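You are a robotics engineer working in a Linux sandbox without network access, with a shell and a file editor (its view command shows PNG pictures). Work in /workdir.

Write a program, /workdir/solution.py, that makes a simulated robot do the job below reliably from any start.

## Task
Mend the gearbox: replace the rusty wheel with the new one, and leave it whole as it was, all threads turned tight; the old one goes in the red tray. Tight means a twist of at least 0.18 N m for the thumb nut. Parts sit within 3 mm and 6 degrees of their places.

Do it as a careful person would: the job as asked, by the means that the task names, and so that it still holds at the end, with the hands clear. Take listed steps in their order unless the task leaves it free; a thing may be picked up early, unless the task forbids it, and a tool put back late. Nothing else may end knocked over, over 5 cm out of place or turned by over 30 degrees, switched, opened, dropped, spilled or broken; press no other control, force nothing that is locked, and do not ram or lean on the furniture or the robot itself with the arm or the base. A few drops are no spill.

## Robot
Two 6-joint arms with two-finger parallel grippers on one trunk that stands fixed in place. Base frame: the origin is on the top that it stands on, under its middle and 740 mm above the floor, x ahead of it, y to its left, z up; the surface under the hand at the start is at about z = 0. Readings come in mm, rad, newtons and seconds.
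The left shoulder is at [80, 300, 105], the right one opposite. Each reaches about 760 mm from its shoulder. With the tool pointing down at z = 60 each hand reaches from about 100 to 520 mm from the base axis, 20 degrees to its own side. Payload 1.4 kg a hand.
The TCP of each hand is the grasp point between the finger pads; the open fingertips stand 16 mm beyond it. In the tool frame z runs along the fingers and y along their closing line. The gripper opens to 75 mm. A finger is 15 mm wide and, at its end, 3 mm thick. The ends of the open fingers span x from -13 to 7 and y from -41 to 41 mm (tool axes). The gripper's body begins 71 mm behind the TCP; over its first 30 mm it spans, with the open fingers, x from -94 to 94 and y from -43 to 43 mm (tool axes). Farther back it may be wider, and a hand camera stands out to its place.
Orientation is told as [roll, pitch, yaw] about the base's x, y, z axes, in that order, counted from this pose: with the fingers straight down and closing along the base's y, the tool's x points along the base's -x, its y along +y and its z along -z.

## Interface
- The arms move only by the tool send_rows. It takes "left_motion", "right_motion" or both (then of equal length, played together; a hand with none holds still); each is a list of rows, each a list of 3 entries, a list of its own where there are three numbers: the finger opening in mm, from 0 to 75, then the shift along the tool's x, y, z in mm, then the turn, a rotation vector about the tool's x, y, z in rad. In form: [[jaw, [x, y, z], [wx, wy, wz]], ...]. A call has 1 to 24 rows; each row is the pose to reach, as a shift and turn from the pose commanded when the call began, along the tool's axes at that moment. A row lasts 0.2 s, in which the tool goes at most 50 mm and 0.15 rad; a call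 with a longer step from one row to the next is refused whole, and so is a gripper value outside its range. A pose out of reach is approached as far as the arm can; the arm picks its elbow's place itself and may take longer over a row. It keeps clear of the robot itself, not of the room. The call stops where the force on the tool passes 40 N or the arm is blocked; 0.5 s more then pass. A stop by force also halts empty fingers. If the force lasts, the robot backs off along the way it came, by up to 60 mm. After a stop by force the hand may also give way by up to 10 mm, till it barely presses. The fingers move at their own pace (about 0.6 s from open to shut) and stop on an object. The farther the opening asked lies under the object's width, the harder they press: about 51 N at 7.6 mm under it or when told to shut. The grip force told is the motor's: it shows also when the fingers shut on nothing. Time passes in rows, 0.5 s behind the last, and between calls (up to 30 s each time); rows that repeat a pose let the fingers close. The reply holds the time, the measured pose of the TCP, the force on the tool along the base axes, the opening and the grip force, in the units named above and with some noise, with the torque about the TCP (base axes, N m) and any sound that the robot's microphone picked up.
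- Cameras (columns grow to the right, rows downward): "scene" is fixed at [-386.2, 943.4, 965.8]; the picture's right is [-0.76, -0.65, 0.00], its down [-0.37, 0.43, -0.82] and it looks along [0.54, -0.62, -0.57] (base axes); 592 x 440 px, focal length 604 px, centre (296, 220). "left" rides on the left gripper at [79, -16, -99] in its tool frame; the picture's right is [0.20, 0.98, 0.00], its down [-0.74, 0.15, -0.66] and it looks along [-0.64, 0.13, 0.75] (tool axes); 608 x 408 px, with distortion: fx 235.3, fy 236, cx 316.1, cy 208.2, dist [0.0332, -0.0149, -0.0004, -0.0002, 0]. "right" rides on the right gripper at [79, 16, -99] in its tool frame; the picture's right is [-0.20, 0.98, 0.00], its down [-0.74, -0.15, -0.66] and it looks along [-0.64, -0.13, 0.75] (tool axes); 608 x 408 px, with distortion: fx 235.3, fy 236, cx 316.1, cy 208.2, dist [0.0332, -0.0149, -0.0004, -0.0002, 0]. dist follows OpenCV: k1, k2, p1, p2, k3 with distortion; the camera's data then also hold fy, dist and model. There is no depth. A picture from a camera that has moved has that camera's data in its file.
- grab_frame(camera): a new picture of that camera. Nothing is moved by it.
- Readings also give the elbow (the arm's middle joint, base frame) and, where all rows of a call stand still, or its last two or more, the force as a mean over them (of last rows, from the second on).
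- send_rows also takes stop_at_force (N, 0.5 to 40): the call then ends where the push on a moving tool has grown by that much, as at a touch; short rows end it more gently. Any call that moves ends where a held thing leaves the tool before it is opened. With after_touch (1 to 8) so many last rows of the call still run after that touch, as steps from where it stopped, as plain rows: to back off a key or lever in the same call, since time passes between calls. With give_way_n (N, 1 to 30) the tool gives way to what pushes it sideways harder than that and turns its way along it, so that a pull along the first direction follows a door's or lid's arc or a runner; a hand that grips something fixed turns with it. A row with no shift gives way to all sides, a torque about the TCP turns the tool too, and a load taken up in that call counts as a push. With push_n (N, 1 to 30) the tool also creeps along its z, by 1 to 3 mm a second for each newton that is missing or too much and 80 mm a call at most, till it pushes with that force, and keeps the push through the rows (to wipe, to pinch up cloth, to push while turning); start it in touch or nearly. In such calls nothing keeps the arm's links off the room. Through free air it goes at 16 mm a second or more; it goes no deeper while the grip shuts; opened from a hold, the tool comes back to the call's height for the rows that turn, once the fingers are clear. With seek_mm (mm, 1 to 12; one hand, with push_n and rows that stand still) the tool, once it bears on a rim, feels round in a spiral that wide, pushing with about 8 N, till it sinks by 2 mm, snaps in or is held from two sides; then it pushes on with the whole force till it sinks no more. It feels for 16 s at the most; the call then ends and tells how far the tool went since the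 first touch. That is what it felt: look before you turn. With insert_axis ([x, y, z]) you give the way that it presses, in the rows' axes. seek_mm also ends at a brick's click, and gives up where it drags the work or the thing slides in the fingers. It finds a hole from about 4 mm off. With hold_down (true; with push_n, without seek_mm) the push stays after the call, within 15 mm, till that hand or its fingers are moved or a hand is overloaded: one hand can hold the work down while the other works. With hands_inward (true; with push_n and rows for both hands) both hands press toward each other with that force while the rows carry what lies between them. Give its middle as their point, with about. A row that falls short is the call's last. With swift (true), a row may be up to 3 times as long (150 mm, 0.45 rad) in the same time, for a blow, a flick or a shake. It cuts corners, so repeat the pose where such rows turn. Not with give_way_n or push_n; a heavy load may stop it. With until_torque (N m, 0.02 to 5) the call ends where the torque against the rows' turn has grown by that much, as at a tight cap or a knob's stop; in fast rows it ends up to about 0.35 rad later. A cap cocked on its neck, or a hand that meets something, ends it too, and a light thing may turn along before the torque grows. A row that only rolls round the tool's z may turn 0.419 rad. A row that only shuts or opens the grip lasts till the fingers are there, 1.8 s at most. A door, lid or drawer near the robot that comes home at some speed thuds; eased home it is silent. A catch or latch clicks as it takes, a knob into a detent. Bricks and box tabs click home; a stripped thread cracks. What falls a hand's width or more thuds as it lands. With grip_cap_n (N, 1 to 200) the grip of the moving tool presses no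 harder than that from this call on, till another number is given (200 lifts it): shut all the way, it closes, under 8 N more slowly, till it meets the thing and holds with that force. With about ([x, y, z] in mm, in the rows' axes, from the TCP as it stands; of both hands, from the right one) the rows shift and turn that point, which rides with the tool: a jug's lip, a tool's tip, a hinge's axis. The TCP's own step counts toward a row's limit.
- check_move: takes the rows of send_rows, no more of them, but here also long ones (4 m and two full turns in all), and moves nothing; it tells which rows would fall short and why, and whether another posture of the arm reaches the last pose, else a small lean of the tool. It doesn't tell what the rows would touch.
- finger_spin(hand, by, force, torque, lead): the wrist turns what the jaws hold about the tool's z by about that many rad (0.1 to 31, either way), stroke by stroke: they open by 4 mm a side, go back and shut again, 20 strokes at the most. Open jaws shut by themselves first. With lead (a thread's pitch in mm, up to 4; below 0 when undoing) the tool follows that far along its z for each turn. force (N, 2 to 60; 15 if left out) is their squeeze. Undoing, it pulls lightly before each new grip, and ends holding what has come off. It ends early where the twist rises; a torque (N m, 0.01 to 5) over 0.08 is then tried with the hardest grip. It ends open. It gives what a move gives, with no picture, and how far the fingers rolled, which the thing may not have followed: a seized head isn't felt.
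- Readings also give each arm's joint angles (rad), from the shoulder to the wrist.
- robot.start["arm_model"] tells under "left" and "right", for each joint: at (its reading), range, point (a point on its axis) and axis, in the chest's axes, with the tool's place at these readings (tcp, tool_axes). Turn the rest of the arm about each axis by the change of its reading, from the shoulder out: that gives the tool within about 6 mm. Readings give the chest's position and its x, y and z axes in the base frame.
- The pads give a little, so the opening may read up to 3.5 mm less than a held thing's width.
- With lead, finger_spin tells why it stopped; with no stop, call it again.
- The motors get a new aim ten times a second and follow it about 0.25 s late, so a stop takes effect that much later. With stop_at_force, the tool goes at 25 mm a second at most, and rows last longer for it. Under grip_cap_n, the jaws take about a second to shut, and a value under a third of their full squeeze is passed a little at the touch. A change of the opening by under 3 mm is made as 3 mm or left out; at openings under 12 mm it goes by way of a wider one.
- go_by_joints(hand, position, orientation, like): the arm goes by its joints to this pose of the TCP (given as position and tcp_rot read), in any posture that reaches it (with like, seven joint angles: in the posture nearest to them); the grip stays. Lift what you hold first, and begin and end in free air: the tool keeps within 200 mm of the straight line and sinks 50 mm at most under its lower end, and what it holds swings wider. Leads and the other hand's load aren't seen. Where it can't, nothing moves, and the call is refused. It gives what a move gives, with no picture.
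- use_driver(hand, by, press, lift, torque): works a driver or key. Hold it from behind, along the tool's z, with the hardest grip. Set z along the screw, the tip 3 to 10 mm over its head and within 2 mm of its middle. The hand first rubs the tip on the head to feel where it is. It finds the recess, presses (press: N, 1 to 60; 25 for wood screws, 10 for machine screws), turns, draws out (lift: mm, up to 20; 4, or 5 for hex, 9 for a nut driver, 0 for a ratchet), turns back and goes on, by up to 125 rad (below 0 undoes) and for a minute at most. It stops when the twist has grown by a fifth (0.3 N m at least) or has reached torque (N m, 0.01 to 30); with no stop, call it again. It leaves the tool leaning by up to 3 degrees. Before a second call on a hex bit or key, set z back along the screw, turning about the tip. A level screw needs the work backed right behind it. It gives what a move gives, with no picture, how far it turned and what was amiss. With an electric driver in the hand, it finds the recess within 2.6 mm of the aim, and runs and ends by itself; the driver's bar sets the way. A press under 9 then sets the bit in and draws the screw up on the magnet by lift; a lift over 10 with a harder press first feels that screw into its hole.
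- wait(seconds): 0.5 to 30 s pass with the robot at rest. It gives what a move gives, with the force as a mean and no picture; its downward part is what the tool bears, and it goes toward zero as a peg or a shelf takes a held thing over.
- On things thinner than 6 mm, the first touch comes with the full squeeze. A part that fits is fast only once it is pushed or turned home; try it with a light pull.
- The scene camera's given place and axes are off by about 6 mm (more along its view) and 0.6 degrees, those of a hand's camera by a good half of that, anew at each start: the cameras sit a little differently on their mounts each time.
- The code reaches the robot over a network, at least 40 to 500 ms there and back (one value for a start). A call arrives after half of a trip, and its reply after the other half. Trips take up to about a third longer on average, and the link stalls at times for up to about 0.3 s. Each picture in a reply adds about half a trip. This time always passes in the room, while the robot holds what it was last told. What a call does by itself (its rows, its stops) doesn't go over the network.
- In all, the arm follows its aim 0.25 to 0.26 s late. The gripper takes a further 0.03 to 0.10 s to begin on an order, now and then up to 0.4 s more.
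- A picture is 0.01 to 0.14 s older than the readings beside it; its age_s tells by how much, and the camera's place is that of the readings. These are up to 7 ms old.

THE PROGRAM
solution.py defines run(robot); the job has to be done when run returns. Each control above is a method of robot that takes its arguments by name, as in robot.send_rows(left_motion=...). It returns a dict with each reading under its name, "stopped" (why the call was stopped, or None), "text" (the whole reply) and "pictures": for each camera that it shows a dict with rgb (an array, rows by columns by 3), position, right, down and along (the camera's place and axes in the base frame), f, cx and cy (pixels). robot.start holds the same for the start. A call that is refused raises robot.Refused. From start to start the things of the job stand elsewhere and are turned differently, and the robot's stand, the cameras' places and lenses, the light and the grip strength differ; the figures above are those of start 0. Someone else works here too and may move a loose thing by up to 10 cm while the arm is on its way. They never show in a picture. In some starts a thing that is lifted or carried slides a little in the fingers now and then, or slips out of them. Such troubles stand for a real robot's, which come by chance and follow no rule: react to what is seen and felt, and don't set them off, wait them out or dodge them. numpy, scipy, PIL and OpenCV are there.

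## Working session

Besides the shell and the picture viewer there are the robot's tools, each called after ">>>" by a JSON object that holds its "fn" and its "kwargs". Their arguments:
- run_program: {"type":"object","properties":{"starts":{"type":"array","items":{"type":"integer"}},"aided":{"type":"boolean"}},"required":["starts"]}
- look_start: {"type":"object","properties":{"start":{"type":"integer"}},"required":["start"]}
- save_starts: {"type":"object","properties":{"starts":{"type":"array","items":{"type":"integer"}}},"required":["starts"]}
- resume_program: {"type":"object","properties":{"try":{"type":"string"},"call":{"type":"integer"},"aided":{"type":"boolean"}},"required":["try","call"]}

Start 0 reads:
time: 0.0
left_position: [396.5, 296.3, 116.4]
left_tcp_rot: [-0.005, 0.014, 0.0]
left_force: [0.0, 0.4, -0.2]
left_moment: [0.01, 0.02, -0.01]
left_opening: 74.9
left_gripper_force: 0.0
left_joint angles: [0.007, 0.438, 0.0, 1.325, 1.393, 1.566, 0.007]
left_elbow: [191.9, 299.0, 344.1]
right_position: [396.2, -296.9, 121.8]
right_tcp_rot: [0.002, 0.028, -0.007]
right_force: [-0.1, -0.5, 0.0]
right_moment: [-0.02, -0.01, 0.0]
right_opening: 74.9
right_gripper_force: 0.0
right_joint angles: [0.005, 0.452, 0.0, 1.286, 1.431, 1.567, 0.014]
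right_elbow: [194.9, -299.2, 343.1]
chest position: [0.2, -0.2, 105.1]
chest axes: [[1.0, 0.0, 0.0], [0.0, 1.0, 0.0], [0.0, 0.0, 1.0]]
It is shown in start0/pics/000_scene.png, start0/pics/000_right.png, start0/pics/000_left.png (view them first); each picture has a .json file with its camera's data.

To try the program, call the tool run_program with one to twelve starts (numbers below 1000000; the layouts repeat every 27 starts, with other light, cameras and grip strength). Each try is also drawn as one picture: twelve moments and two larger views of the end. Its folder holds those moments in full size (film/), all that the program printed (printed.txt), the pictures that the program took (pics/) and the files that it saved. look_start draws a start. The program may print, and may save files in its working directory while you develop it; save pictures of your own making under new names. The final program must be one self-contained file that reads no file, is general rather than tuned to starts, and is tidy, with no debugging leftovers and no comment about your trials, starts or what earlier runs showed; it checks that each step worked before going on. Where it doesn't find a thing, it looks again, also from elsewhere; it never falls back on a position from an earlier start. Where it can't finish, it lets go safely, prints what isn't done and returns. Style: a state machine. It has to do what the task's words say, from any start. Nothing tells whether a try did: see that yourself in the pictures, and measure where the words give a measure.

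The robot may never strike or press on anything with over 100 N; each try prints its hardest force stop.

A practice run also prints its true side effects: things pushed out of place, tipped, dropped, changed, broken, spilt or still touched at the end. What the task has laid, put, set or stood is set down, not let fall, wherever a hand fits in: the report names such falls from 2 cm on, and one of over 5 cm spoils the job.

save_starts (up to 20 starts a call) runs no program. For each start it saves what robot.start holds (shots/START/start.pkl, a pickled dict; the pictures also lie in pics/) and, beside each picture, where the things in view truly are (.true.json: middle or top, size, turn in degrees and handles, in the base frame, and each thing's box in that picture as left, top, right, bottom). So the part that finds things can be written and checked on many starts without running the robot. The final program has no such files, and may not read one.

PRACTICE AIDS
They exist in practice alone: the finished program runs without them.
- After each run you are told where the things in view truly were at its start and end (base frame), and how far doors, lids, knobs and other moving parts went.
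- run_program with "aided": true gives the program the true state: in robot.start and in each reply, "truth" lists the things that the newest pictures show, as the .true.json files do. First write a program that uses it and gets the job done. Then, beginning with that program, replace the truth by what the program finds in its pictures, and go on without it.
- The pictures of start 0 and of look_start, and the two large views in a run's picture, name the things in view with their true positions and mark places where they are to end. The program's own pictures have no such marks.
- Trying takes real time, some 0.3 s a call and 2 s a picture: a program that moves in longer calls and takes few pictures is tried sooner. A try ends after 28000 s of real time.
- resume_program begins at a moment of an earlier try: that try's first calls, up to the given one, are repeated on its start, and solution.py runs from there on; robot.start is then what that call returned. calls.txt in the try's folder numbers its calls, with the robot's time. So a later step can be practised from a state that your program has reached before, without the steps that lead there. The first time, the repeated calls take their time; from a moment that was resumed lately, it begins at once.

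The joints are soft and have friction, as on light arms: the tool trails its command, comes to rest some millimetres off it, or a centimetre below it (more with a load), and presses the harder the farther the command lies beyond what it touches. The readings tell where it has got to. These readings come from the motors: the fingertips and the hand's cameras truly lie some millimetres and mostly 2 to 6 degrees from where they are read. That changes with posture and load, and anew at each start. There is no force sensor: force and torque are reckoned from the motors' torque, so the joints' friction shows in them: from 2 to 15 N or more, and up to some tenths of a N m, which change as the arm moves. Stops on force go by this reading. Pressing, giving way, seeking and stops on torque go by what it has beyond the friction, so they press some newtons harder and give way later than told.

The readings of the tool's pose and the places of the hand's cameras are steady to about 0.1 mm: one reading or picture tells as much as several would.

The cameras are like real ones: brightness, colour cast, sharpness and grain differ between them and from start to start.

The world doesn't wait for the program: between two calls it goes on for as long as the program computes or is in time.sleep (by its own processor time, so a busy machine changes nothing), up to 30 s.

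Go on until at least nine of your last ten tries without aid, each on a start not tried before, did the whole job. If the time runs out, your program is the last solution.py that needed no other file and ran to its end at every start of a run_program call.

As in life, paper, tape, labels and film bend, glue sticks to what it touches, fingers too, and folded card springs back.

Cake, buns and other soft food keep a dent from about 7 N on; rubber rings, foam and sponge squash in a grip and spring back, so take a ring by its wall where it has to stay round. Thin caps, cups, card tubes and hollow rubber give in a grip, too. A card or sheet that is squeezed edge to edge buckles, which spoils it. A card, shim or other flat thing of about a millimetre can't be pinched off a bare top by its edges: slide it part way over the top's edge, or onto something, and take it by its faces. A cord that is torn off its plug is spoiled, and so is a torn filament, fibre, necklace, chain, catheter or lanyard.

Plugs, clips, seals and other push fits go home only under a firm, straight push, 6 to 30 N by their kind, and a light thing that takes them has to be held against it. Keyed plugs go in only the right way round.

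```bash
cd /workdir; ls -laR . | head -50; for f in start0/pics/*.json; do echo $f; cat $f; echo; done; nproc; free -g; python3 -V; pip list 2>/dev/null
```

```text
.:
total 16
drwxr-xr-x  4 agent agent 4096 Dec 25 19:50 .
drwxr-xr-x 22 root  root  4096 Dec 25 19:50 ..
drwxr-xr-x  2 agent agent 4096 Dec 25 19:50 pics
drwxr-xr-x  3 agent agent 4096 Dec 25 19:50 start0

./pics:
total 8
drwxr-xr-x 2 agent agent 4096 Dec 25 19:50 .
drwxr-xr-x 4 agent agent 4096 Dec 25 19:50 ..

./start0:
total 12
drwxr-xr-x 3 agent agent 4096 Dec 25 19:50 .
drwxr-xr-x 4 agent agent 4096 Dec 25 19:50 ..
drwxr-xr-x 2 agent agent 4096 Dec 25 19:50 pics

./start0/pics:
total 1120
drwxr-xr-x 2 agent agent   4096 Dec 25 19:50 .
drwxr-xr-x 3 agent agent   4096 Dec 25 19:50 ..
-rw-r--r-- 1 agent agent    273 Jan  1  1970 000_left.json
-rw-r--r-- 1 agent agent 372815 Jan  1  1970 000_left.png
-rw-r--r-- 1 agent agent    278 Jan  1  1970 000_right.json
-rw-r--r-- 1 agent agent 323567 Jan  1  1970 000_right.png
-rw-r--r-- 1 agent agent    197 Jan  1  1970 000_scene.json
-rw-r--r-- 1 agent agent 422335 Jan  1  1970 000_scene.png
start0/pics/000_left.json
{"position": [319.4, 281.4, 217.0], "right": [-0.2012, 0.9795, -0.0024], "down": [0.7484, 0.1553, 0.6449], "along": [0.632, 0.128, -0.7643], "f": 235.3, "cx": 316.1, "cy": 208.2, "fy": 236.0, "dist": [0.0332, -0.0149, -0.0004, -0.0002, 0], "model": "radial", "age_s": 0.09}
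start0/pics/000_right.json
{"position": [320.3, -279.4, 222.6], "right": [0.2107, 0.9775, -0.0034], "down": [0.7553, -0.1607, 0.6353], "along": [0.6205, -0.1364, -0.7722], "f": 235.3, "cx": 316.1, "cy": 208.2, "fy": 236.0, "dist": [0.0332, -0.0149, -0.0004, -0.0002, 0], "model": "radial", "age_s": 0.095}
start0/pics/000_scene.json
{"position": [-386.2, 943.4, 965.8], "right": [-0.7567, -0.6538, 0.0], "down": [-0.3724, 0.4311, -0.8219], "along": [0.5373, -0.6219, -0.5697], "f": 604.4, "cx": 296.0, "cy": 220.0, "age_s": 0.097}
2
               total        used        free      shared  buff/cache   available
Mem:               3           0           3           0           0           3
Swap:              0           0           0
Python 3.13.15
```

View /workdir/start0/pics/000_scene.png

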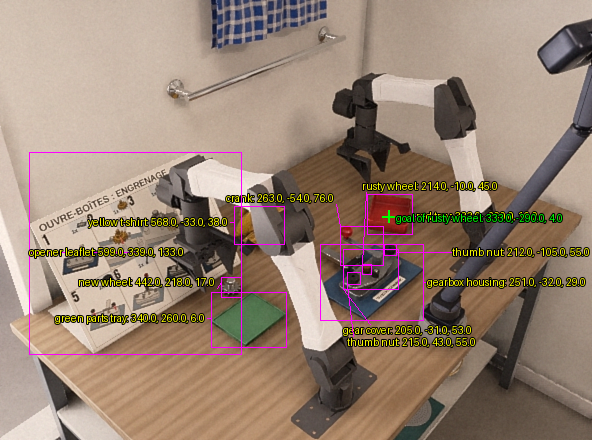

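View /workdir/start0/pics/000_right.png

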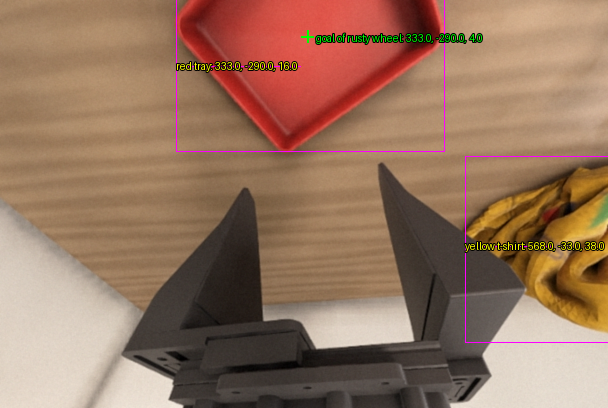

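View /workdir/start0/pics/000_left.png

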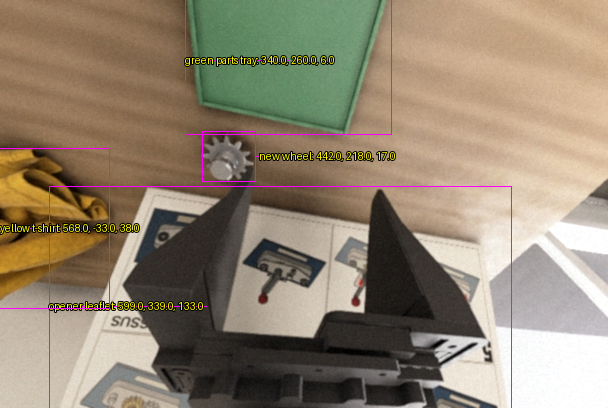

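>>> {"fn": "save_starts", "kwargs": {"starts": [0,1,2,3,4,5,6,7,8,9,10,11,12,13,14,15,16,17,18,19]}}

```text
shots/0: start.pkl, pics/000_scene.true.json, pics/000_right.true.json, pics/000_left.true.json
shots/1: start.pkl, pics/000_scene.true.json, pics/000_right.true.json, pics/000_left.true.json
shots/2: start.pkl, pics/000_scene.true.json, pics/000_right.true.json, pics/000_left.true.json
shots/3: start.pkl, pics/000_scene.true.json, pics/000_right.true.json, pics/000_left.true.json
shots/4: start.pkl, pics/000_scene.true.json, pics/000_right.true.json, pics/000_left.true.json
shots/5: start.pkl, pics/000_scene.true.json, pics/000_right.true.json, pics/000_left.true.json
shots/6: start.pkl, pics/000_scene.true.json, pics/000_right.true.json, pics/000_left.true.json
shots/7: start.pkl, pics/000_scene.true.json, pics/000_right.true.json, pics/000_left.true.json
shots/8: start.pkl, pics/000_scene.true.json, pics/000_right.true.json, pics/000_left.true.json
shots/9: start.pkl, pics/000_scene.true.json, pics/000_right.true.json, pics/000_left.true.json
shots/10: start.pkl, pics/000_scene.true.json, pics/000_right.true.json, pics/000_left.true.json
shots/11: start.pkl, pics/000_scene.true.json, pics/000_right.true.json, pics/000_left.true.json
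shots/12: start.pkl, pics/000_scene.true.json, pics/000_right.true.json, pics/000_left.true.json
shots/13: start.pkl, pics/000_scene.true.json, pics/000_right.true.json, pics/000_left.true.json
shots/14: start.pkl, pics/000_scene.true.json, pics/000_right.true.json, pics/000_left.true.json
shots/15: start.pkl, pics/000_scene.true.json, pics/000_right.true.json, pics/000_left.true.json
shots/16: start.pkl, pics/000_scene.true.json, pics/000_right.true.json, pics/000_left.true.json
shots/17: start.pkl, pics/000_scene.true.json, pics/000_right.true.json, pics/000_left.true.json
shots/18: start.pkl, pics/000_scene.true.json, pics/000_right.true.json, pics/000_left.true.json
shots/19: start.pkl, pics/000_scene.true.json, pics/000_right.true.json, pics/000_left.true.json
```

>>> {"fn": "look_start", "kwargs": {"start": 1}}

```text
time: 0.0
left_position: [397.0, 296.5, 116.8]
left_tcp_rot: [-0.004, 0.012, 0.0]
left_force: [-0.5, 0.4, 0.3]
left_moment: [0.0, -0.04, 0.01]
left_opening: 75.0
left_gripper_force: 0.1
left_joint angles: [0.007, 0.438, 0.0, 1.325, 1.391, 1.567, 0.007]
left_elbow: [192.2, 298.8, 344.1]
right_position: [396.1, -296.7, 122.0]
right_tcp_rot: [0.004, 0.028, 0.004]
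right_force: [0.1, -0.2, -0.8]
right_moment: [0.0, 0.0, 0.03]
right_opening: 75.0
right_gripper_force: 0.1
right_joint angles: [0.007, 0.45, 0.0, 1.286, 1.431, 1.566, 0.003]
right_elbow: [195.1, -299.0, 342.9]
chest position: [0.0, 0.0, 105.1]
chest axes: [[1.0, 0.0, 0.0], [0.0, 1.0, 0.0], [0.0, 0.0, 1.0]]
pictures: runs/002_start1/pics/000_scene.png, runs/002_start1/pics/000_right.png, runs/002_start1/pics/000_left.png
```

```bash
cd /workdir; ls -R shots/0 runs; for f in shots/0/pics/*.true.json; do echo $f; cat $f; echo; done; python3 -c "
import pickle
d=pickle.load(open('shots/0/start.pkl','rb'))
for k,v in d.items():
    if k=='pictures':
        for c,p in v.items(): print(c,{a:(b if a!='rgb' else b.shape) for a,b in p.items()})
    else: print(k,v)
"; python3 -c "
import cv2, scipy, numpy, PIL; print(cv2.__version__, scipy.__version__, numpy.__version__, PIL.__version__)
import matplotlib"
```

```text
runs:
002_start1

runs/002_start1:
pics

runs/002_start1/pics:
000_left.json
000_left.png
000_right.json
000_right.png
000_scene.json
000_scene.png

shots/0:
pics
start.pkl

shots/0/pics:
000_left.json
000_left.png
000_left.true.json
000_right.json
000_right.png
000_right.true.json
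000_scene.json
000_scene.png
000_scene.true.json
shots/0/pics/000_left.true.json
{"time_s": 0.0, "things": [{"name": "gearbox housing", "centre": [251.0, -32.0, 29.0], "size": [240.0, 225.0, 58.0], "yaw": -91.0, "tilt": 0, "foot_top_z": [0.0, 58.0]}, {"name": "new wheel", "centre": [442.0, 218.0, 17.0], "size": [48.0, 48.0, 34.0], "yaw": 31.0, "tilt": 0, "foot_top_z": [0.0, 34.0], "box": [202, 131, 255, 181]}, {"name": "gear cover", "centre": [205.0, -31.0, 53.0], "size": [180.0, 60.0, 23.0], "yaw": -91.0, "tilt": 0, "foot_top_z": [42.0, 65.0]}, {"name": "thumb nut", "centre": [215.0, 43.0, 55.0], "size": [30.0, 30.0, 17.0], "yaw": -91.0, "tilt": 0, "foot_top_z": [47.0, 64.0]}, {"name": "thumb nut", "centre": [212.0, -105.0, 55.0], "size": [30.0, 30.0, 17.0], "yaw": -91.0, "tilt": 0, "foot_top_z": [46.0, 63.0]}, {"name": "crank", "centre": [263.0, -54.0, 76.0], "size": [53.0, 121.0, 54.0], "yaw": -76.0, "tilt": 0, "foot_top_z": [49.0, 103.0]}, {"name": "rusty wheel", "centre": [214.0, -10.0, 45.0], "size": [48.0, 48.0, 34.0], "yaw": -91.0, "tilt": 0, "foot_top_z": [28.0, 62.0]}, {"name": "scrap", "top": [333.0, -290.0, 4.0], "size": [134.0, 104.0], "yaw": -62.0}, {"name": "red tray", "centre": [333.0, -290.0, 16.0], "size": [140.0, 110.0, 32.0], "yaw": -62.0, "tilt": 0, "foot_top_z": [0.0, 32.0]}, {"name": "green parts tray", "centre": [340.0, 260.0, 6.0], "size": [130.0, 110.0, 11.0], "yaw": -90.0, "tilt": 0, "foot_top_z": [0.0, 11.0], "box": [185, -15, 391, 134]}, {"name": "opener leaflet", "centre": [599.0, 339.0, 133.0], "size": [420.0, 193.0, 265.0], "yaw": -91.0, "tilt": 0, "foot_top_z": [0.0, 265.0], "box": [49, 186, 511, 430]}, {"name": "yellow t-shirt", "centre": [568.0, -33.0, 38.0], "corners": [[468.0, 39.0, 10.0], [593.0, -129.0, 7.0], [671.0, -104.0, 7.0], [550.0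, 79.0, 9.0]], "top_z": 135.0, "own_corners": [[653.0, -44.0, 2.0], [563.0, -60.0, 2.0], [550.0, 67.0, 1.0], [625.0, -108.0, 2.0]], "lies_open": 0.17, "neck": [479.0, 27.0, 1.0], "box": [-10, 148, 109, 308]}]}
shots/0/pics/000_right.true.json
{"time_s": 0.0, "things": [{"name": "gearbox housing", "centre": [251.0, -32.0, 29.0], "size": [240.0, 225.0, 58.0], "yaw": -91.0, "tilt": 0, "foot_top_z": [0.0, 58.0]}, {"name": "new wheel", "centre": [442.0, 218.0, 17.0], "size": [48.0, 48.0, 34.0], "yaw": 31.0, "tilt": 0, "foot_top_z": [0.0, 34.0]}, {"name": "gear cover", "centre": [205.0, -31.0, 53.0], "size": [180.0, 60.0, 23.0], "yaw": -91.0, "tilt": 0, "foot_top_z": [42.0, 65.0]}, {"name": "thumb nut", "centre": [215.0, 43.0, 55.0], "size": [30.0, 30.0, 17.0], "yaw": -91.0, "tilt": 0, "foot_top_z": [47.0, 64.0]}, {"name": "thumb nut", "centre": [212.0, -105.0, 55.0], "size": [30.0, 30.0, 17.0], "yaw": -91.0, "tilt": 0, "foot_top_z": [46.0, 63.0]}, {"name": "crank", "centre": [263.0, -54.0, 76.0], "size": [53.0, 121.0, 54.0], "yaw": -76.0, "tilt": 0, "foot_top_z": [49.0, 103.0]}, {"name": "rusty wheel", "centre": [214.0, -10.0, 45.0], "size": [48.0, 48.0, 34.0], "yaw": -91.0, "tilt": 0, "foot_top_z": [28.0, 62.0]}, {"name": "scrap", "top": [333.0, -290.0, 4.0], "size": [134.0, 104.0], "yaw": -62.0}, {"name": "red tray", "centre": [333.0, -290.0, 16.0], "size": [140.0, 110.0, 32.0], "yaw": -62.0, "tilt": 0, "foot_top_z": [0.0, 32.0], "box": [176, -15, 444, 151]}, {"name": "green parts tray", "centre": [340.0, 260.0, 6.0], "size": [130.0, 110.0, 11.0], "yaw": -90.0, "tilt": 0, "foot_top_z": [0.0, 11.0]}, {"name": "opener leaflet", "centre": [599.0, 339.0, 133.0], "size": [420.0, 193.0, 265.0], "yaw": -91.0, "tilt": 0, "foot_top_z": [0.0, 265.0]}, {"name": "yellow t-shirt", "centre":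 [568.0, -33.0, 38.0], "corners": [[468.0, 39.0, 10.0], [593.0, -129.0, 7.0], [671.0, -104.0, 7.0], [550.0, 79.0, 9.0]], "top_z": 135.0, "own_corners": [[653.0, -44.0, 2.0], [563.0, -60.0, 2.0], [550.0, 67.0, 1.0], [625.0, -108.0, 2.0]], "lies_open": 0.17, "neck": [479.0, 27.0, 1.0], "box": [465, 156, 642, 342]}]}
shots/0/pics/000_scene.true.json
{"time_s": 0.0, "things": [{"name": "gearbox housing", "centre": [251.0, -32.0, 29.0], "size": [240.0, 225.0, 58.0], "yaw": -91.0, "tilt": 0, "foot_top_z": [0.0, 58.0], "box": [320, 244, 423, 320]}, {"name": "new wheel", "centre": [442.0, 218.0, 17.0], "size": [48.0, 48.0, 34.0], "yaw": 31.0, "tilt": 0, "foot_top_z": [0.0, 34.0], "box": [221, 277, 241, 297]}, {"name": "gear cover", "centre": [205.0, -31.0, 53.0], "size": [180.0, 60.0, 23.0], "yaw": -91.0, "tilt": 0, "foot_top_z": [42.0, 65.0], "box": [343, 249, 398, 289]}, {"name": "thumb nut", "centre": [215.0, 43.0, 55.0], "size": [30.0, 30.0, 17.0], "yaw": -91.0, "tilt": 0, "foot_top_z": [47.0, 64.0], "box": [347, 272, 360, 284]}, {"name": "thumb nut", "centre": [212.0, -105.0, 55.0], "size": [30.0, 30.0, 17.0], "yaw": -91.0, "tilt": 0, "foot_top_z": [46.0, 63.0], "box": [384, 244, 396, 255]}, {"name": "crank", "centre": [263.0, -54.0, 76.0], "size": [53.0, 121.0, 54.0], "yaw": -76.0, "tilt": 0, "foot_top_z": [49.0, 103.0], "box": [340, 226, 383, 265]}, {"name": "rusty wheel", "centre": [214.0, -10.0, 45.0], "size": [48.0, 48.0, 34.0], "yaw": -91.0, "tilt": 0, "foot_top_z": [28.0, 62.0], "box": [362, 264, 371, 274]}, {"name": "scrap", "top": [333.0, -290.0, 4.0], "size": [134.0, 104.0], "yaw": -62.0}, {"name": "red tray", "centre": [333.0, -290.0, 16.0], "size": [140.0, 110.0, 32.0], "yaw": -62.0, "tilt": 0, "foot_top_z": [0.0, 32.0], "box": [367, 194, 412, 234]}, {"name": "green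 parts tray", "centre": [340.0, 260.0, 6.0], "size": [130.0, 110.0, 11.0], "yaw": -90.0, "tilt": 0, "foot_top_z": [0.0, 11.0], "box": [211, 292, 286, 347]}, {"name": "opener leaflet", "centre": [599.0, 339.0, 133.0], "size": [420.0, 193.0, 265.0], "yaw": -91.0, "tilt": 0, "foot_top_z": [0.0, 265.0], "box": [29, 152, 241, 354]}, {"name": "yellow t-shirt", "centre": [568.0, -33.0, 38.0], "corners": [[468.0, 39.0, 10.0], [593.0, -129.0, 7.0], [671.0, -104.0, 7.0], [550.0, 79.0, 9.0]], "top_z": 135.0, "own_corners": [[653.0, -44.0, 2.0], [563.0, -60.0, 2.0], [550.0, 67.0, 1.0], [625.0, -108.0, 2.0]], "lies_open": 0.17, "neck": [479.0, 27.0, 1.0], "box": [234, 206, 284, 244]}]}
stopped None
text time: 0.0
left_position: [396.5, 296.3, 116.4]
left_tcp_rot: [-0.005, 0.014, 0.0]
left_force: [0.0, 0.4, -0.2]
left_moment: [0.01, 0.02, -0.01]
left_opening: 74.9
left_gripper_force: 0.0
left_joint angles: [0.007, 0.438, 0.0, 1.325, 1.393, 1.566, 0.007]
left_elbow: [191.9, 299.0, 344.1]
right_position: [396.2, -296.9, 121.8]
right_tcp_rot: [0.002, 0.028, -0.007]
right_force: [-0.1, -0.5, 0.0]
right_moment: [-0.02, -0.01, 0.0]
right_opening: 74.9
right_gripper_force: 0.0
right_joint angles: [0.005, 0.452, 0.0, 1.286, 1.431, 1.567, 0.014]
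right_elbow: [194.9, -299.2, 343.1]
chest position: [0.2, -0.2, 105.1]
chest axes: [[1.0, 0.0, 0.0], [0.0, 1.0, 0.0], [0.0, 0.0, 1.0]]
time 0.0
left_position [396.5, 296.3, 116.4]
left_tcp_rot [-0.005, 0.014, 0.0]
left_force [0.0, 0.4, -0.2]
left_moment [0.01, 0.02, -0.01]
left_opening 74.9
left_gripper_force 0.0
left_joint angles [0.007, 0.438, 0.0, 1.325, 1.393, 1.566, 0.007]
left_elbow [191.9, 299.0, 344.1]
right_position [396.2, -296.9, 121.8]
right_tcp_rot [0.002, 0.028, -0.007]
right_force [-0.1, -0.5, 0.0]
right_moment [-0.02, -0.01, 0.0]
right_opening 74.9
right_gripper_force 0.0
right_joint angles [0.005, 0.452, 0.0, 1.286, 1.431, 1.567, 0.014]
right_elbow [194.9, -299.2, 343.1]
chest position [0.2, -0.2, 105.1]
chest axes [[1.0, 0.0, 0.0], [0.0, 1.0, 0.0], [0.0, 0.0, 1.0]]
scene {'position': array([-386.2,  943.4,  965.8]), 'right': array([-0.7567, -0.6538,  0.    ]), 'down': array([-0.3724,  0.4311, -0.8219]), 'along': array([ 0.5373, -0.6219, -0.5697]), 'f': 604.4, 'cx': 296.0, 'cy': 220.0, 'age_s': 0.097, 'rgb': (440, 592, 3)}
right {'position': array([ 320.3, -279.4,  222.6]), 'right': array([ 0.2107,  0.9775, -0.0034]), 'down': array([ 0.7553, -0.1607,  0.6353]), 'along': array([ 0.6205, -0.1364, -0.7722]), 'f': 235.3, 'cx': 316.1, 'cy': 208.2, 'fy': 236.0, 'dist': array([ 0.0332, -0.0149, -0.0004, -0.0002,  0.    ]), 'model': 'radial', 'age_s': 0.095, 'rgb': (408, 608, 3)}
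left {'position': array([319.4, 281.4, 217. ]), 'right': array([-0.2012,  0.9795, -0.0024]), 'down': array([0.7484, 0.1553, 0.6449]), 'along': array([ 0.632 ,  0.128 , -0.7643]), 'f': 235.3, 'cx': 316.1, 'cy': 208.2, 'fy': 236.0, 'dist': array([ 0.0332, -0.0149, -0.0004, -0.0002,  0.    ]), 'model': 'radial', 'age_s': 0.09, 'rgb': (408, 608, 3)}
arm_model {'left': {'at': [0.00768, 0.43878, 0.0, 1.32505, 1.39225, 1.56556, 0.00698], 'range': [[-2.58309, 3.01942], [-1.53589, 2.05949], [0.0, 0.0], [0.03491, 3.05433], [-1.53589, 1.53589], [0.03491, 3.10669], [-2.05949, 2.05949]], 'point': [[60.0, 300.0, -40.9], [80.0, 299.8, 0.0], [80.0, 299.8, 0.0], [192.2, 299.0, 239.0], [444.1, 297.0, 250.9], [482.5, 296.8, 176.3], [442.5, 296.9, 141.6]], 'axis': [[0.0, 0.0, -1.0], [0.0076, 1.0, 0.0], [0.0, 0.0, 0.0], [0.0076, 1.0, 0.0], [0.0076, 1.0, 0.0], [0.9999, -0.0076, -0.0145], [0.0145, 0.0051, 0.9999]], 'slides': [False, False, False, False, False, False, False], 'tcp': [396.6, 296.3, 11.3], 'tool_axes': [[-0.9999, 0.0007, 0.0145], [0.0006, 1.0, -0.0052], [-0.0145, -0.0051, -0.9999]]}, 'right': {'at': [0.00611, 0.45204, 0.0, 1.28666, 1.43082, 1.56783, 0.01326], 'range': [[-2.58309, 3.01942], [-1.53589, 2.05949], [0.0, 0.0], [0.03491, 3.05433], [-1.53589, 1.53589], [0.03491, 3.10669], [-2.05949, 2.05949]], 'point': [[60.0, -300.0, -40.9], [80.0, -299.9, 0.0], [80.0, -299.9, 0.0], [195.3, -299.2, 237.5], [446.9, -297.6, 255.7], [484.3, -297.4, 180.7], [443.8, -297.6, 146.5]], 'axis': [[0.0, 0.0, 1.0], [-0.0061, 1.0, 0.0], [0.0, 0.0, 0.0], [-0.0061, 1.0, 0.0], [-0.0061, 1.0, 0.0], [-0.9996, -0.0061, 0.0279], [-0.0279, 0.0028, -0.9996]], 'slides': [False, False, False, False, False, False, False], 'tcp': [396.2, -296.9, 16.8], 'tool_axes': [[-0.9996, 0.0072, 0.0279], [0.0073, 1.0, 0.0026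], [-0.0279, 0.0028, -0.9996]]}}
4.12.0 1.16.1 2.3.5 12.3.0Traceback (most recent call last):
  File "<string>", line 3, in <module>
    import matplotlib
ModuleNotFoundError: No module named 'matplotlib'
```

View /workdir/runs/002_start1/pics/000_scene.png

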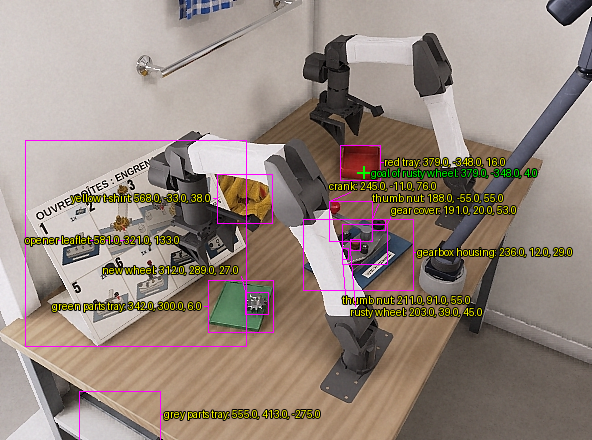

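>>> {"fn": "save_starts", "kwargs": {"starts": [20,21,22,23,24,25,26,27,28,29,54,55]}}

```text
shots/20: start.pkl, pics/000_scene.true.json, pics/000_right.true.json, pics/000_left.true.json
shots/21: start.pkl, pics/000_scene.true.json, pics/000_right.true.json, pics/000_left.true.json
shots/22: start.pkl, pics/000_scene.true.json, pics/000_right.true.json, pics/000_left.true.json
shots/23: start.pkl, pics/000_scene.true.json, pics/000_right.true.json, pics/000_left.true.json
shots/24: start.pkl, pics/000_scene.true.json, pics/000_right.true.json, pics/000_left.true.json
shots/25: start.pkl, pics/000_scene.true.json, pics/000_right.true.json, pics/000_left.true.json
shots/26: start.pkl, pics/000_scene.true.json, pics/000_right.true.json, pics/000_left.true.json
shots/27: start.pkl, pics/000_scene.true.json, pics/000_right.true.json, pics/000_left.true.json
shots/28: start.pkl, pics/000_scene.true.json, pics/000_right.true.json, pics/000_left.true.json
shots/29: start.pkl, pics/000_scene.true.json, pics/000_right.true.json, pics/000_left.true.json
shots/54: start.pkl, pics/000_scene.true.json, pics/000_right.true.json, pics/000_left.true.json
shots/55: start.pkl, pics/000_scene.true.json, pics/000_right.true.json, pics/000_left.true.json
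```

```bash
cd /workdir; cat > tab.py <<'E'
import json,glob,os
import numpy as np
for s in sorted(int(x) for x in os.listdir('shots')):
    t=json.load(open(f'shots/{s}/pics/000_scene.true.json'))['things']
    print('---',s)
    print('; '.join(f"{x['name']} {[int(v) for v in x.get('centre',x.get('top'))]} {x.get('yaw')}" + (f" t{x['tilt']}" if x.get('tilt') else '') for x in t if x['name'] not in('scrap',)))
E
python3 tab.py
```

```text
--- 0
gearbox housing [251, -32, 29] -91.0; new wheel [442, 218, 17] 31.0; gear cover [205, -31, 53] -91.0; thumb nut [215, 43, 55] -91.0; thumb nut [212, -105, 55] -91.0; crank [263, -54, 76] -76.0; rusty wheel [214, -10, 45] -91.0; red tray [333, -290, 16] -62.0; green parts tray [340, 260, 6] -90.0; opener leaflet [599, 339, 133] -91.0; yellow t-shirt [568, -33, 38] None
--- 1
gearbox housing [236, 12, 29] -99.0; new wheel [312, 289, 27] 37.0 t4; gear cover [191, 20, 53] -99.0; thumb nut [211, 91, 55] -99.0; thumb nut [188, -55, 55] -99.0; crank [245, -11, 76] -84.0; rusty wheel [203, 39, 45] -99.0; green parts tray [342, 300, 6] -70.0; red tray [379, -348, 16] -66.0; opener leaflet [581, 321, 133] -100.0; yellow t-shirt [568, -33, 38] None; grey parts tray [555, 413, -275] -90.0
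--- 2
gearbox housing [206, -7, 29] -107.0; new wheel [217, 217, 17] 59.0; gear cover [163, 6, 53] -107.0; thumb nut [191, 74, 55] -107.0; thumb nut [149, -67, 55] -107.0; crank [212, -32, 76] -92.0; rusty wheel [176, 24, 45] -107.0; green parts tray [372, 300, 6] -119.0; red tray [450, -321, 16] -106.0; opener leaflet [574, 364, 133] -91.0; yellow t-shirt [568, -33, 38] None
--- 3
gearbox housing [199, 5, 29] -93.0; new wheel [231, 279, 17] 75.0; gear cover [154, 7, 53] -93.0; thumb nut [165, 80, 55] -93.0; thumb nut [159, -68, 55] -93.0; crank [211, -18, 76] -78.0; rusty wheel [163, 28, 45] -93.0; green parts tray [366, 285, 6] -95.0; red tray [386, -212, 16] -95.0; opener leaflet [593, 373, 133] -84.0; yellow t-shirt [568, -33, 38] None
--- 4
gearbox housing [284, 46, 29] -111.0; new wheel [433, 267, 17] -7.0; gear cover [241, 62, 53] -111.0; thumb nut [275, 129, 55] -111.0; thumb nut [223, -10, 55] -111.0; crank [288, 21, 76] -96.0; rusty wheel [256, 79, 45] -111.0; red tray [396, -238, 16] -97.0; green parts tray [357, 387, 6] -87.0; opener leaflet [595, 402, 133] -91.0; yellow t-shirt [568, 67, 38] None
--- 5
gearbox housing [282, -30, 29] -137.0; new wheel [382, 333, 17] -54.0; gear cover [251, 4, 53] -137.0; thumb nut [311, 48, 55] -137.0; thumb nut [202, -52, 55] -137.0; crank [274, -54, 76] -122.0; rusty wheel [272, 12, 45] -137.0; red tray [369, -352, 16] -69.0; green parts tray [355, 238, 6] -91.0; opener leaflet [582, 325, 133] -89.0; yellow t-shirt [568, -33, 38] None
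--- 6
gearbox housing [292, -25, 29] -104.0; new wheel [444, 206, 17] 35.0; gear cover [248, -13, 53] -104.0; thumb nut [274, 56, 55] -104.0; thumb nut [237, -87, 55] -104.0; crank [298, -49, 76] -89.0; rusty wheel [261, 5, 45] -104.0; red tray [431, -283, 16] -117.0; green parts tray [340, 260, 6] -90.0; opener leaflet [612, 356, 133] -91.0; yellow t-shirt [568, -33, 38] None
--- 7
gearbox housing [285, -21, 29] -56.0; new wheel [394, 276, 25] -59.0; gear cover [248, -46, 53] -56.0; thumb nut [213, 20, 55] -56.0; thumb nut [296, -103, 55] -56.0; crank [308, -32, 76] -41.0; rusty wheel [242, -24, 45] -56.0; green parts tray [365, 287, 6] -79.0; red tray [344, -307, 16] -102.0; opener leaflet [585, 359, 133] -95.0; yellow t-shirt [568, -33, 38] None
--- 8
gearbox housing [265, -17, 29] -106.0; new wheel [209, 177, 17] 11.0; gear cover [221, -5, 53] -106.0; thumb nut [249, 64, 55] -106.0; thumb nut [208, -78, 55] -106.0; crank [270, -41, 76] -91.0; rusty wheel [234, 14, 45] -106.0; red tray [367, -283, 16] -67.0; green parts tray [350, 227, 6] -81.0; opener leaflet [545, 412, 133] -91.0; yellow t-shirt [518, 17, 38] None
--- 9
gearbox housing [191, -30, 29] -86.0; new wheel [157, 158, 17] 66.0; gear cover [145, -33, 53] -86.0; thumb nut [149, 41, 55] -86.0; thumb nut [158, -106, 55] -86.0; crank [204, -51, 76] -71.0; rusty wheel [152, -11, 45] -86.0; red tray [358, -297, 16] -106.0; opener leaflet [534, 337, 133] -99.0; green parts tray [298, 232, 6] -63.0; yellow t-shirt [518, -33, 38] None
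--- 10
gearbox housing [284, -11, 29] -74.0; new wheel [233, 315, 17] 155.0; gear cover [240, -23, 53] -74.0; thumb nut [228, 50, 55] -74.0; thumb nut [268, -92, 55] -74.0; crank [302, -29, 76] -59.0; rusty wheel [242, 0, 45] -74.0; red tray [336, -300, 16] -83.0; green parts tray [429, 226, 6] -96.0; opener leaflet [616, 404, 133] -90.0; yellow t-shirt [568, 17, 38] None
--- 11
gearbox housing [323, -159, 29] -77.0; new wheel [223, 231, 17] -99.0; gear cover [278, -169, 53] -77.0; thumb nut [269, -96, 55] -77.0; thumb nut [303, -240, 55] -77.0; crank [340, -177, 76] -62.0; rusty wheel [281, -147, 45] -77.0; red tray [415, -430, 16] -52.0; opener leaflet [613, 239, 133] -90.0; green parts tray [397, 98, 6] -89.0; yellow t-shirt [568, -133, 38] None
--- 12
gearbox housing [233, -61, 29] -107.0; new wheel [214, 231, 17] -88.0; gear cover [190, -47, 53] -107.0; thumb nut [220, 21, 55] -107.0; thumb nut [175, -120, 55] -107.0; crank [238, -86, 76] -92.0; rusty wheel [204, -30, 45] -107.0; red tray [409, -333, 16] -111.0; green parts tray [340, 250, 6] -106.0; opener leaflet [602, 367, 133] -88.0; yellow t-shirt [568, -33, 38] None
--- 13
gearbox housing [304, -162, 29] -104.0; new wheel [437, 33, 17] 91.0; gear cover [260, -151, 53] -104.0; thumb nut [286, -81, 55] -104.0; thumb nut [250, -225, 55] -104.0; crank [311, -186, 76] -89.0; rusty wheel [273, -132, 45] -104.0; red tray [400, -442, 16] -74.0; green parts tray [397, 142, 6] -85.0; opener leaflet [601, 212, 133] -88.0; yellow t-shirt [568, -133, 38] None; ring nut [500, 388, -268] -90.0; glass crate [220, 313, -261] -90.0; grey parts tray [555, 313, -275] -90.0; pump barrel [625, 401, -236] -90.0
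--- 14
gearbox housing [329, 12, 29] -90.0; new wheel [214, 344, 17] 120.0; gear cover [283, 13, 53] -90.0; thumb nut [292, 86, 55] -90.0; thumb nut [291, -62, 55] -90.0; crank [341, -10, 76] -75.0; rusty wheel [292, 34, 45] -90.0; green parts tray [356, 241, 6] -102.0; red tray [428, -235, 16] -68.0; opener leaflet [582, 307, 133] -88.0; yellow t-shirt [568, -33, 38] None
--- 15
gearbox housing [245, 35, 29] -84.0; new wheel [397, 247, 27] -57.0 t4; gear cover [199, 30, 53] -84.0; thumb nut [199, 104, 55] -84.0; thumb nut [216, -43, 55] -84.0; crank [259, 14, 76] -69.0; rusty wheel [205, 52, 45] -84.0; green parts tray [368, 260, 6] -93.0; red tray [440, -199, 16] -75.0; opener leaflet [574, 382, 133] -84.0; yellow t-shirt [568, -33, 38] None
--- 16
gearbox housing [204, -16, 29] -75.0; new wheel [182, 191, 17] 105.0; gear cover [160, -27, 53] -75.0; thumb nut [149, 46, 55] -75.0; thumb nut [186, -97, 55] -75.0; crank [221, -34, 76] -60.0; rusty wheel [162, -5, 45] -75.0; green parts tray [317, 326, 6] -118.0; red tray [297, -274, 16] -111.0; opener leaflet [537, 372, 133] -83.0; yellow t-shirt [518, 17, 38] None
--- 17
gearbox housing [285, -34, 29] -101.0; new wheel [271, 340, 17] -64.0; gear cover [240, -26, 53] -101.0; thumb nut [262, 46, 55] -101.0; thumb nut [235, -100, 55] -101.0; crank [293, -58, 76] -86.0; rusty wheel [252, -6, 45] -101.0; red tray [425, -309, 16] -93.0; green parts tray [371, 261, 6] -109.0; opener leaflet [590, 370, 133] -93.0; yellow t-shirt [568, -33, 38] None
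--- 18
gearbox housing [234, 66, 29] -53.0; new wheel [343, 475, 17] -31.0; gear cover [198, 39, 53] -53.0; thumb nut [159, 102, 55] -53.0; thumb nut [249, -15, 55] -53.0; crank [257, 56, 76] -38.0; rusty wheel [191, 60, 45] -53.0; red tray [368, -231, 16] -113.0; green parts tray [295, 338, 6] -113.0; opener leaflet [526, 434, 133] -91.0; yellow t-shirt [518, 67, 38] None
--- 19
gearbox housing [261, -49, 29] -86.0; gear cover [216, -52, 53] -86.0; thumb nut [219, 22, 55] -86.0; thumb nut [229, -126, 55] -86.0; crank [275, -71, 76] -71.0; rusty wheel [223, -31, 45] -86.0; opener leaflet [536, 317, 133] -96.0; green parts tray [294, 290, 6] -94.0; red tray [278, -348, 16] -115.0; yellow t-shirt [518, -33, 38] None; ring nut [450, 488, -268] -90.0; grey parts tray [505, 413, -275] -90.0; pump barrel [575, 501, -236] -90.0
--- 20
gearbox housing [262, -58, 29] -64.0; new wheel [395, 263, 25] -124.0; gear cover [221, -78, 53] -64.0; thumb nut [196, -8, 55] -64.0; thumb nut [261, -141, 55] -64.0; crank [283, -73, 76] -49.0; rusty wheel [219, -56, 45] -64.0; red tray [434, -319, 16] -65.0; green parts tray [363, 244, 6] -113.0; opener leaflet [587, 317, 133] -92.0; yellow t-shirt [568, -33, 38] None
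--- 21
gearbox housing [278, 37, 29] -94.0; new wheel [234, 393, 17] -92.0; gear cover [233, 40, 53] -94.0; thumb nut [246, 113, 55] -94.0; thumb nut [236, -35, 55] -94.0; crank [289, 14, 76] -79.0; rusty wheel [242, 60, 45] -94.0; green parts tray [355, 365, 6] -66.0; red tray [389, -195, 16] -71.0; opener leaflet [602, 418, 133] -93.0; yellow t-shirt [568, 67, 38] None
--- 22
gearbox housing [249, -30, 29] -114.0; new wheel [394, 279, 25] -58.0; gear cover [207, -12, 53] -114.0; thumb nut [244, 53, 55] -114.0; thumb nut [185, -83, 55] -114.0; crank [251, -55, 76] -99.0; rusty wheel [223, 4, 45] -114.0; red tray [387, -295, 16] -60.0; green parts tray [372, 255, 6] -77.0; opener leaflet [586, 350, 133] -94.0; yellow t-shirt [568, -33, 38] None
--- 23
gearbox housing [222, -105, 29] -85.0; new wheel [281, 171, 25] -173.0; gear cover [177, -109, 53] -85.0; thumb nut [178, -34, 55] -85.0; thumb nut [192, -182, 55] -85.0; crank [237, -126, 76] -70.0; rusty wheel [183, -87, 45] -85.0; red tray [330, -398, 16] -66.0; opener leaflet [545, 194, 133] -90.0; yellow t-shirt [517, -133, 38] None; green parts tray [295, 134, 6] -97.0
--- 24
gearbox housing [248, 20, 29] -64.0; new wheel [304, 351, 25] -119.0; gear cover [207, 0, 53] -64.0; thumb nut [182, 70, 55] -64.0; thumb nut [247, -63, 55] -64.0; crank [269, 6, 76] -49.0; rusty wheel [205, 23, 45] -64.0; green parts tray [304, 351, 6] -119.0; red tray [291, -256, 16] -114.0; opener leaflet [551, 374, 133] -93.0; yellow t-shirt [518, 17, 38] None
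--- 25
gearbox housing [240, -8, 29] -55.0; new wheel [438, 228, 17] 68.0; gear cover [203, -34, 53] -55.0; thumb nut [167, 31, 55] -55.0; thumb nut [252, -90, 55] -55.0; crank [263, -19, 76] -40.0; rusty wheel [198, -12, 45] -55.0; red tray [361, -288, 16] -83.0; green parts tray [340, 310, 6] -78.0; opener leaflet [591, 415, 133] -92.0; yellow t-shirt [568, 17, 38] None
--- 26
gearbox housing [249, 3, 29] -94.0; new wheel [236, 227, 17] 77.0; gear cover [203, 7, 53] -94.0; thumb nut [217, 80, 55] -94.0; thumb nut [206, -68, 55] -94.0; crank [259, -19, 76] -79.0; rusty wheel [213, 27, 45] -94.0; green parts tray [361, 266, 6] -112.0; red tray [342, -356, 16] -103.0; opener leaflet [594, 356, 133] -87.0; yellow t-shirt [568, -33, 38] None
--- 27
gearbox housing [251, -32, 29] -91.0; new wheel [442, 218, 17] 31.0; gear cover [205, -31, 53] -91.0; thumb nut [215, 43, 55] -91.0; thumb nut [212, -105, 55] -91.0; crank [263, -54, 76] -76.0; rusty wheel [214, -10, 45] -91.0; red tray [333, -290, 16] -62.0; green parts tray [340, 260, 6] -90.0; opener leaflet [599, 339, 133] -91.0; yellow t-shirt [568, -33, 38] None
--- 28
gearbox housing [236, 12, 29] -99.0; new wheel [312, 289, 27] 37.0 t4; gear cover [191, 20, 53] -99.0; thumb nut [211, 91, 55] -99.0; thumb nut [188, -55, 55] -99.0; crank [245, -11, 76] -84.0; rusty wheel [203, 39, 45] -99.0; green parts tray [342, 300, 6] -70.0; red tray [379, -348, 16] -66.0; opener leaflet [581, 321, 133] -100.0; yellow t-shirt [568, -33, 38] None
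--- 29
gearbox housing [206, -7, 29] -107.0; new wheel [217, 217, 17] 59.0; gear cover [163, 6, 53] -107.0; thumb nut [191, 74, 55] -107.0; thumb nut [149, -67, 55] -107.0; crank [212, -32, 76] -92.0; rusty wheel [176, 24, 45] -107.0; green parts tray [372, 300, 6] -119.0; red tray [450, -321, 16] -106.0; opener leaflet [574, 364, 133] -91.0; yellow t-shirt [568, -33, 38] None
--- 54
gearbox housing [251, -32, 29] -91.0; new wheel [442, 218, 17] 31.0; gear cover [205, -31, 53] -91.0; thumb nut [215, 43, 55] -91.0; thumb nut [212, -105, 55] -91.0; crank [263, -54, 76] -76.0; rusty wheel [214, -10, 45] -91.0; red tray [333, -290, 16] -62.0; green parts tray [340, 260, 6] -90.0; opener leaflet [599, 339, 133] -91.0; yellow t-shirt [568, -33, 38] None
--- 55
gearbox housing [236, 12, 29] -99.0; new wheel [312, 289, 27] 37.0 t4; gear cover [191, 20, 53] -99.0; thumb nut [211, 91, 55] -99.0; thumb nut [188, -55, 55] -99.0; crank [245, -11, 76] -84.0; rusty wheel [203, 39, 45] -99.0; green parts tray [342, 300, 6] -70.0; red tray [379, -348, 16] -66.0; opener leaflet [581, 321, 133] -100.0; yellow t-shirt [568, -33, 38] None; ring nut [500, 488, -268] -90.0; glass crate [220, 413, -261] -90.0; grey parts tray [555, 413, -275] -90.0
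```

```bash
cd /workdir; cat > mont.py <<'E'
import pickle,cv2,json,numpy as np,sys
tiles=[]
for s in [0,5,7,11,14,18]:
    d=pickle.load(open(f'shots/{s}/start.pkl','rb'))
    im=d['pictures']['scene']['rgb'][:,:,::-1]
    t=json.load(open(f'shots/{s}/pics/000_scene.true.json'))['things']
    b=[x for x in t if x['name']=='gearbox housing'][0]['box']
    cx,cy=(b[0]+b[2])//2,(b[1]+b[3])//2-10
    tiles.append(cv2.resize(im[cy-55:cy+55,cx-65:cx+65],None,fx=4,fy=4,interpolation=cv2.INTER_CUBIC))
cv2.imwrite('pics/m.png',np.vstack([np.hstack(tiles[:3]),np.hstack(tiles[3:])]))
d=pickle.load(open(f'shots/0/start.pkl','rb'))
cv2.imwrite('pics/m2.png',cv2.resize(d['pictures']['scene']['rgb'][:,:,::-1],None,fx=2.5,fy=2.5,interpolation=cv2.INTER_CUBIC))
E
python3 mont.py
```

```text
(no output)
```

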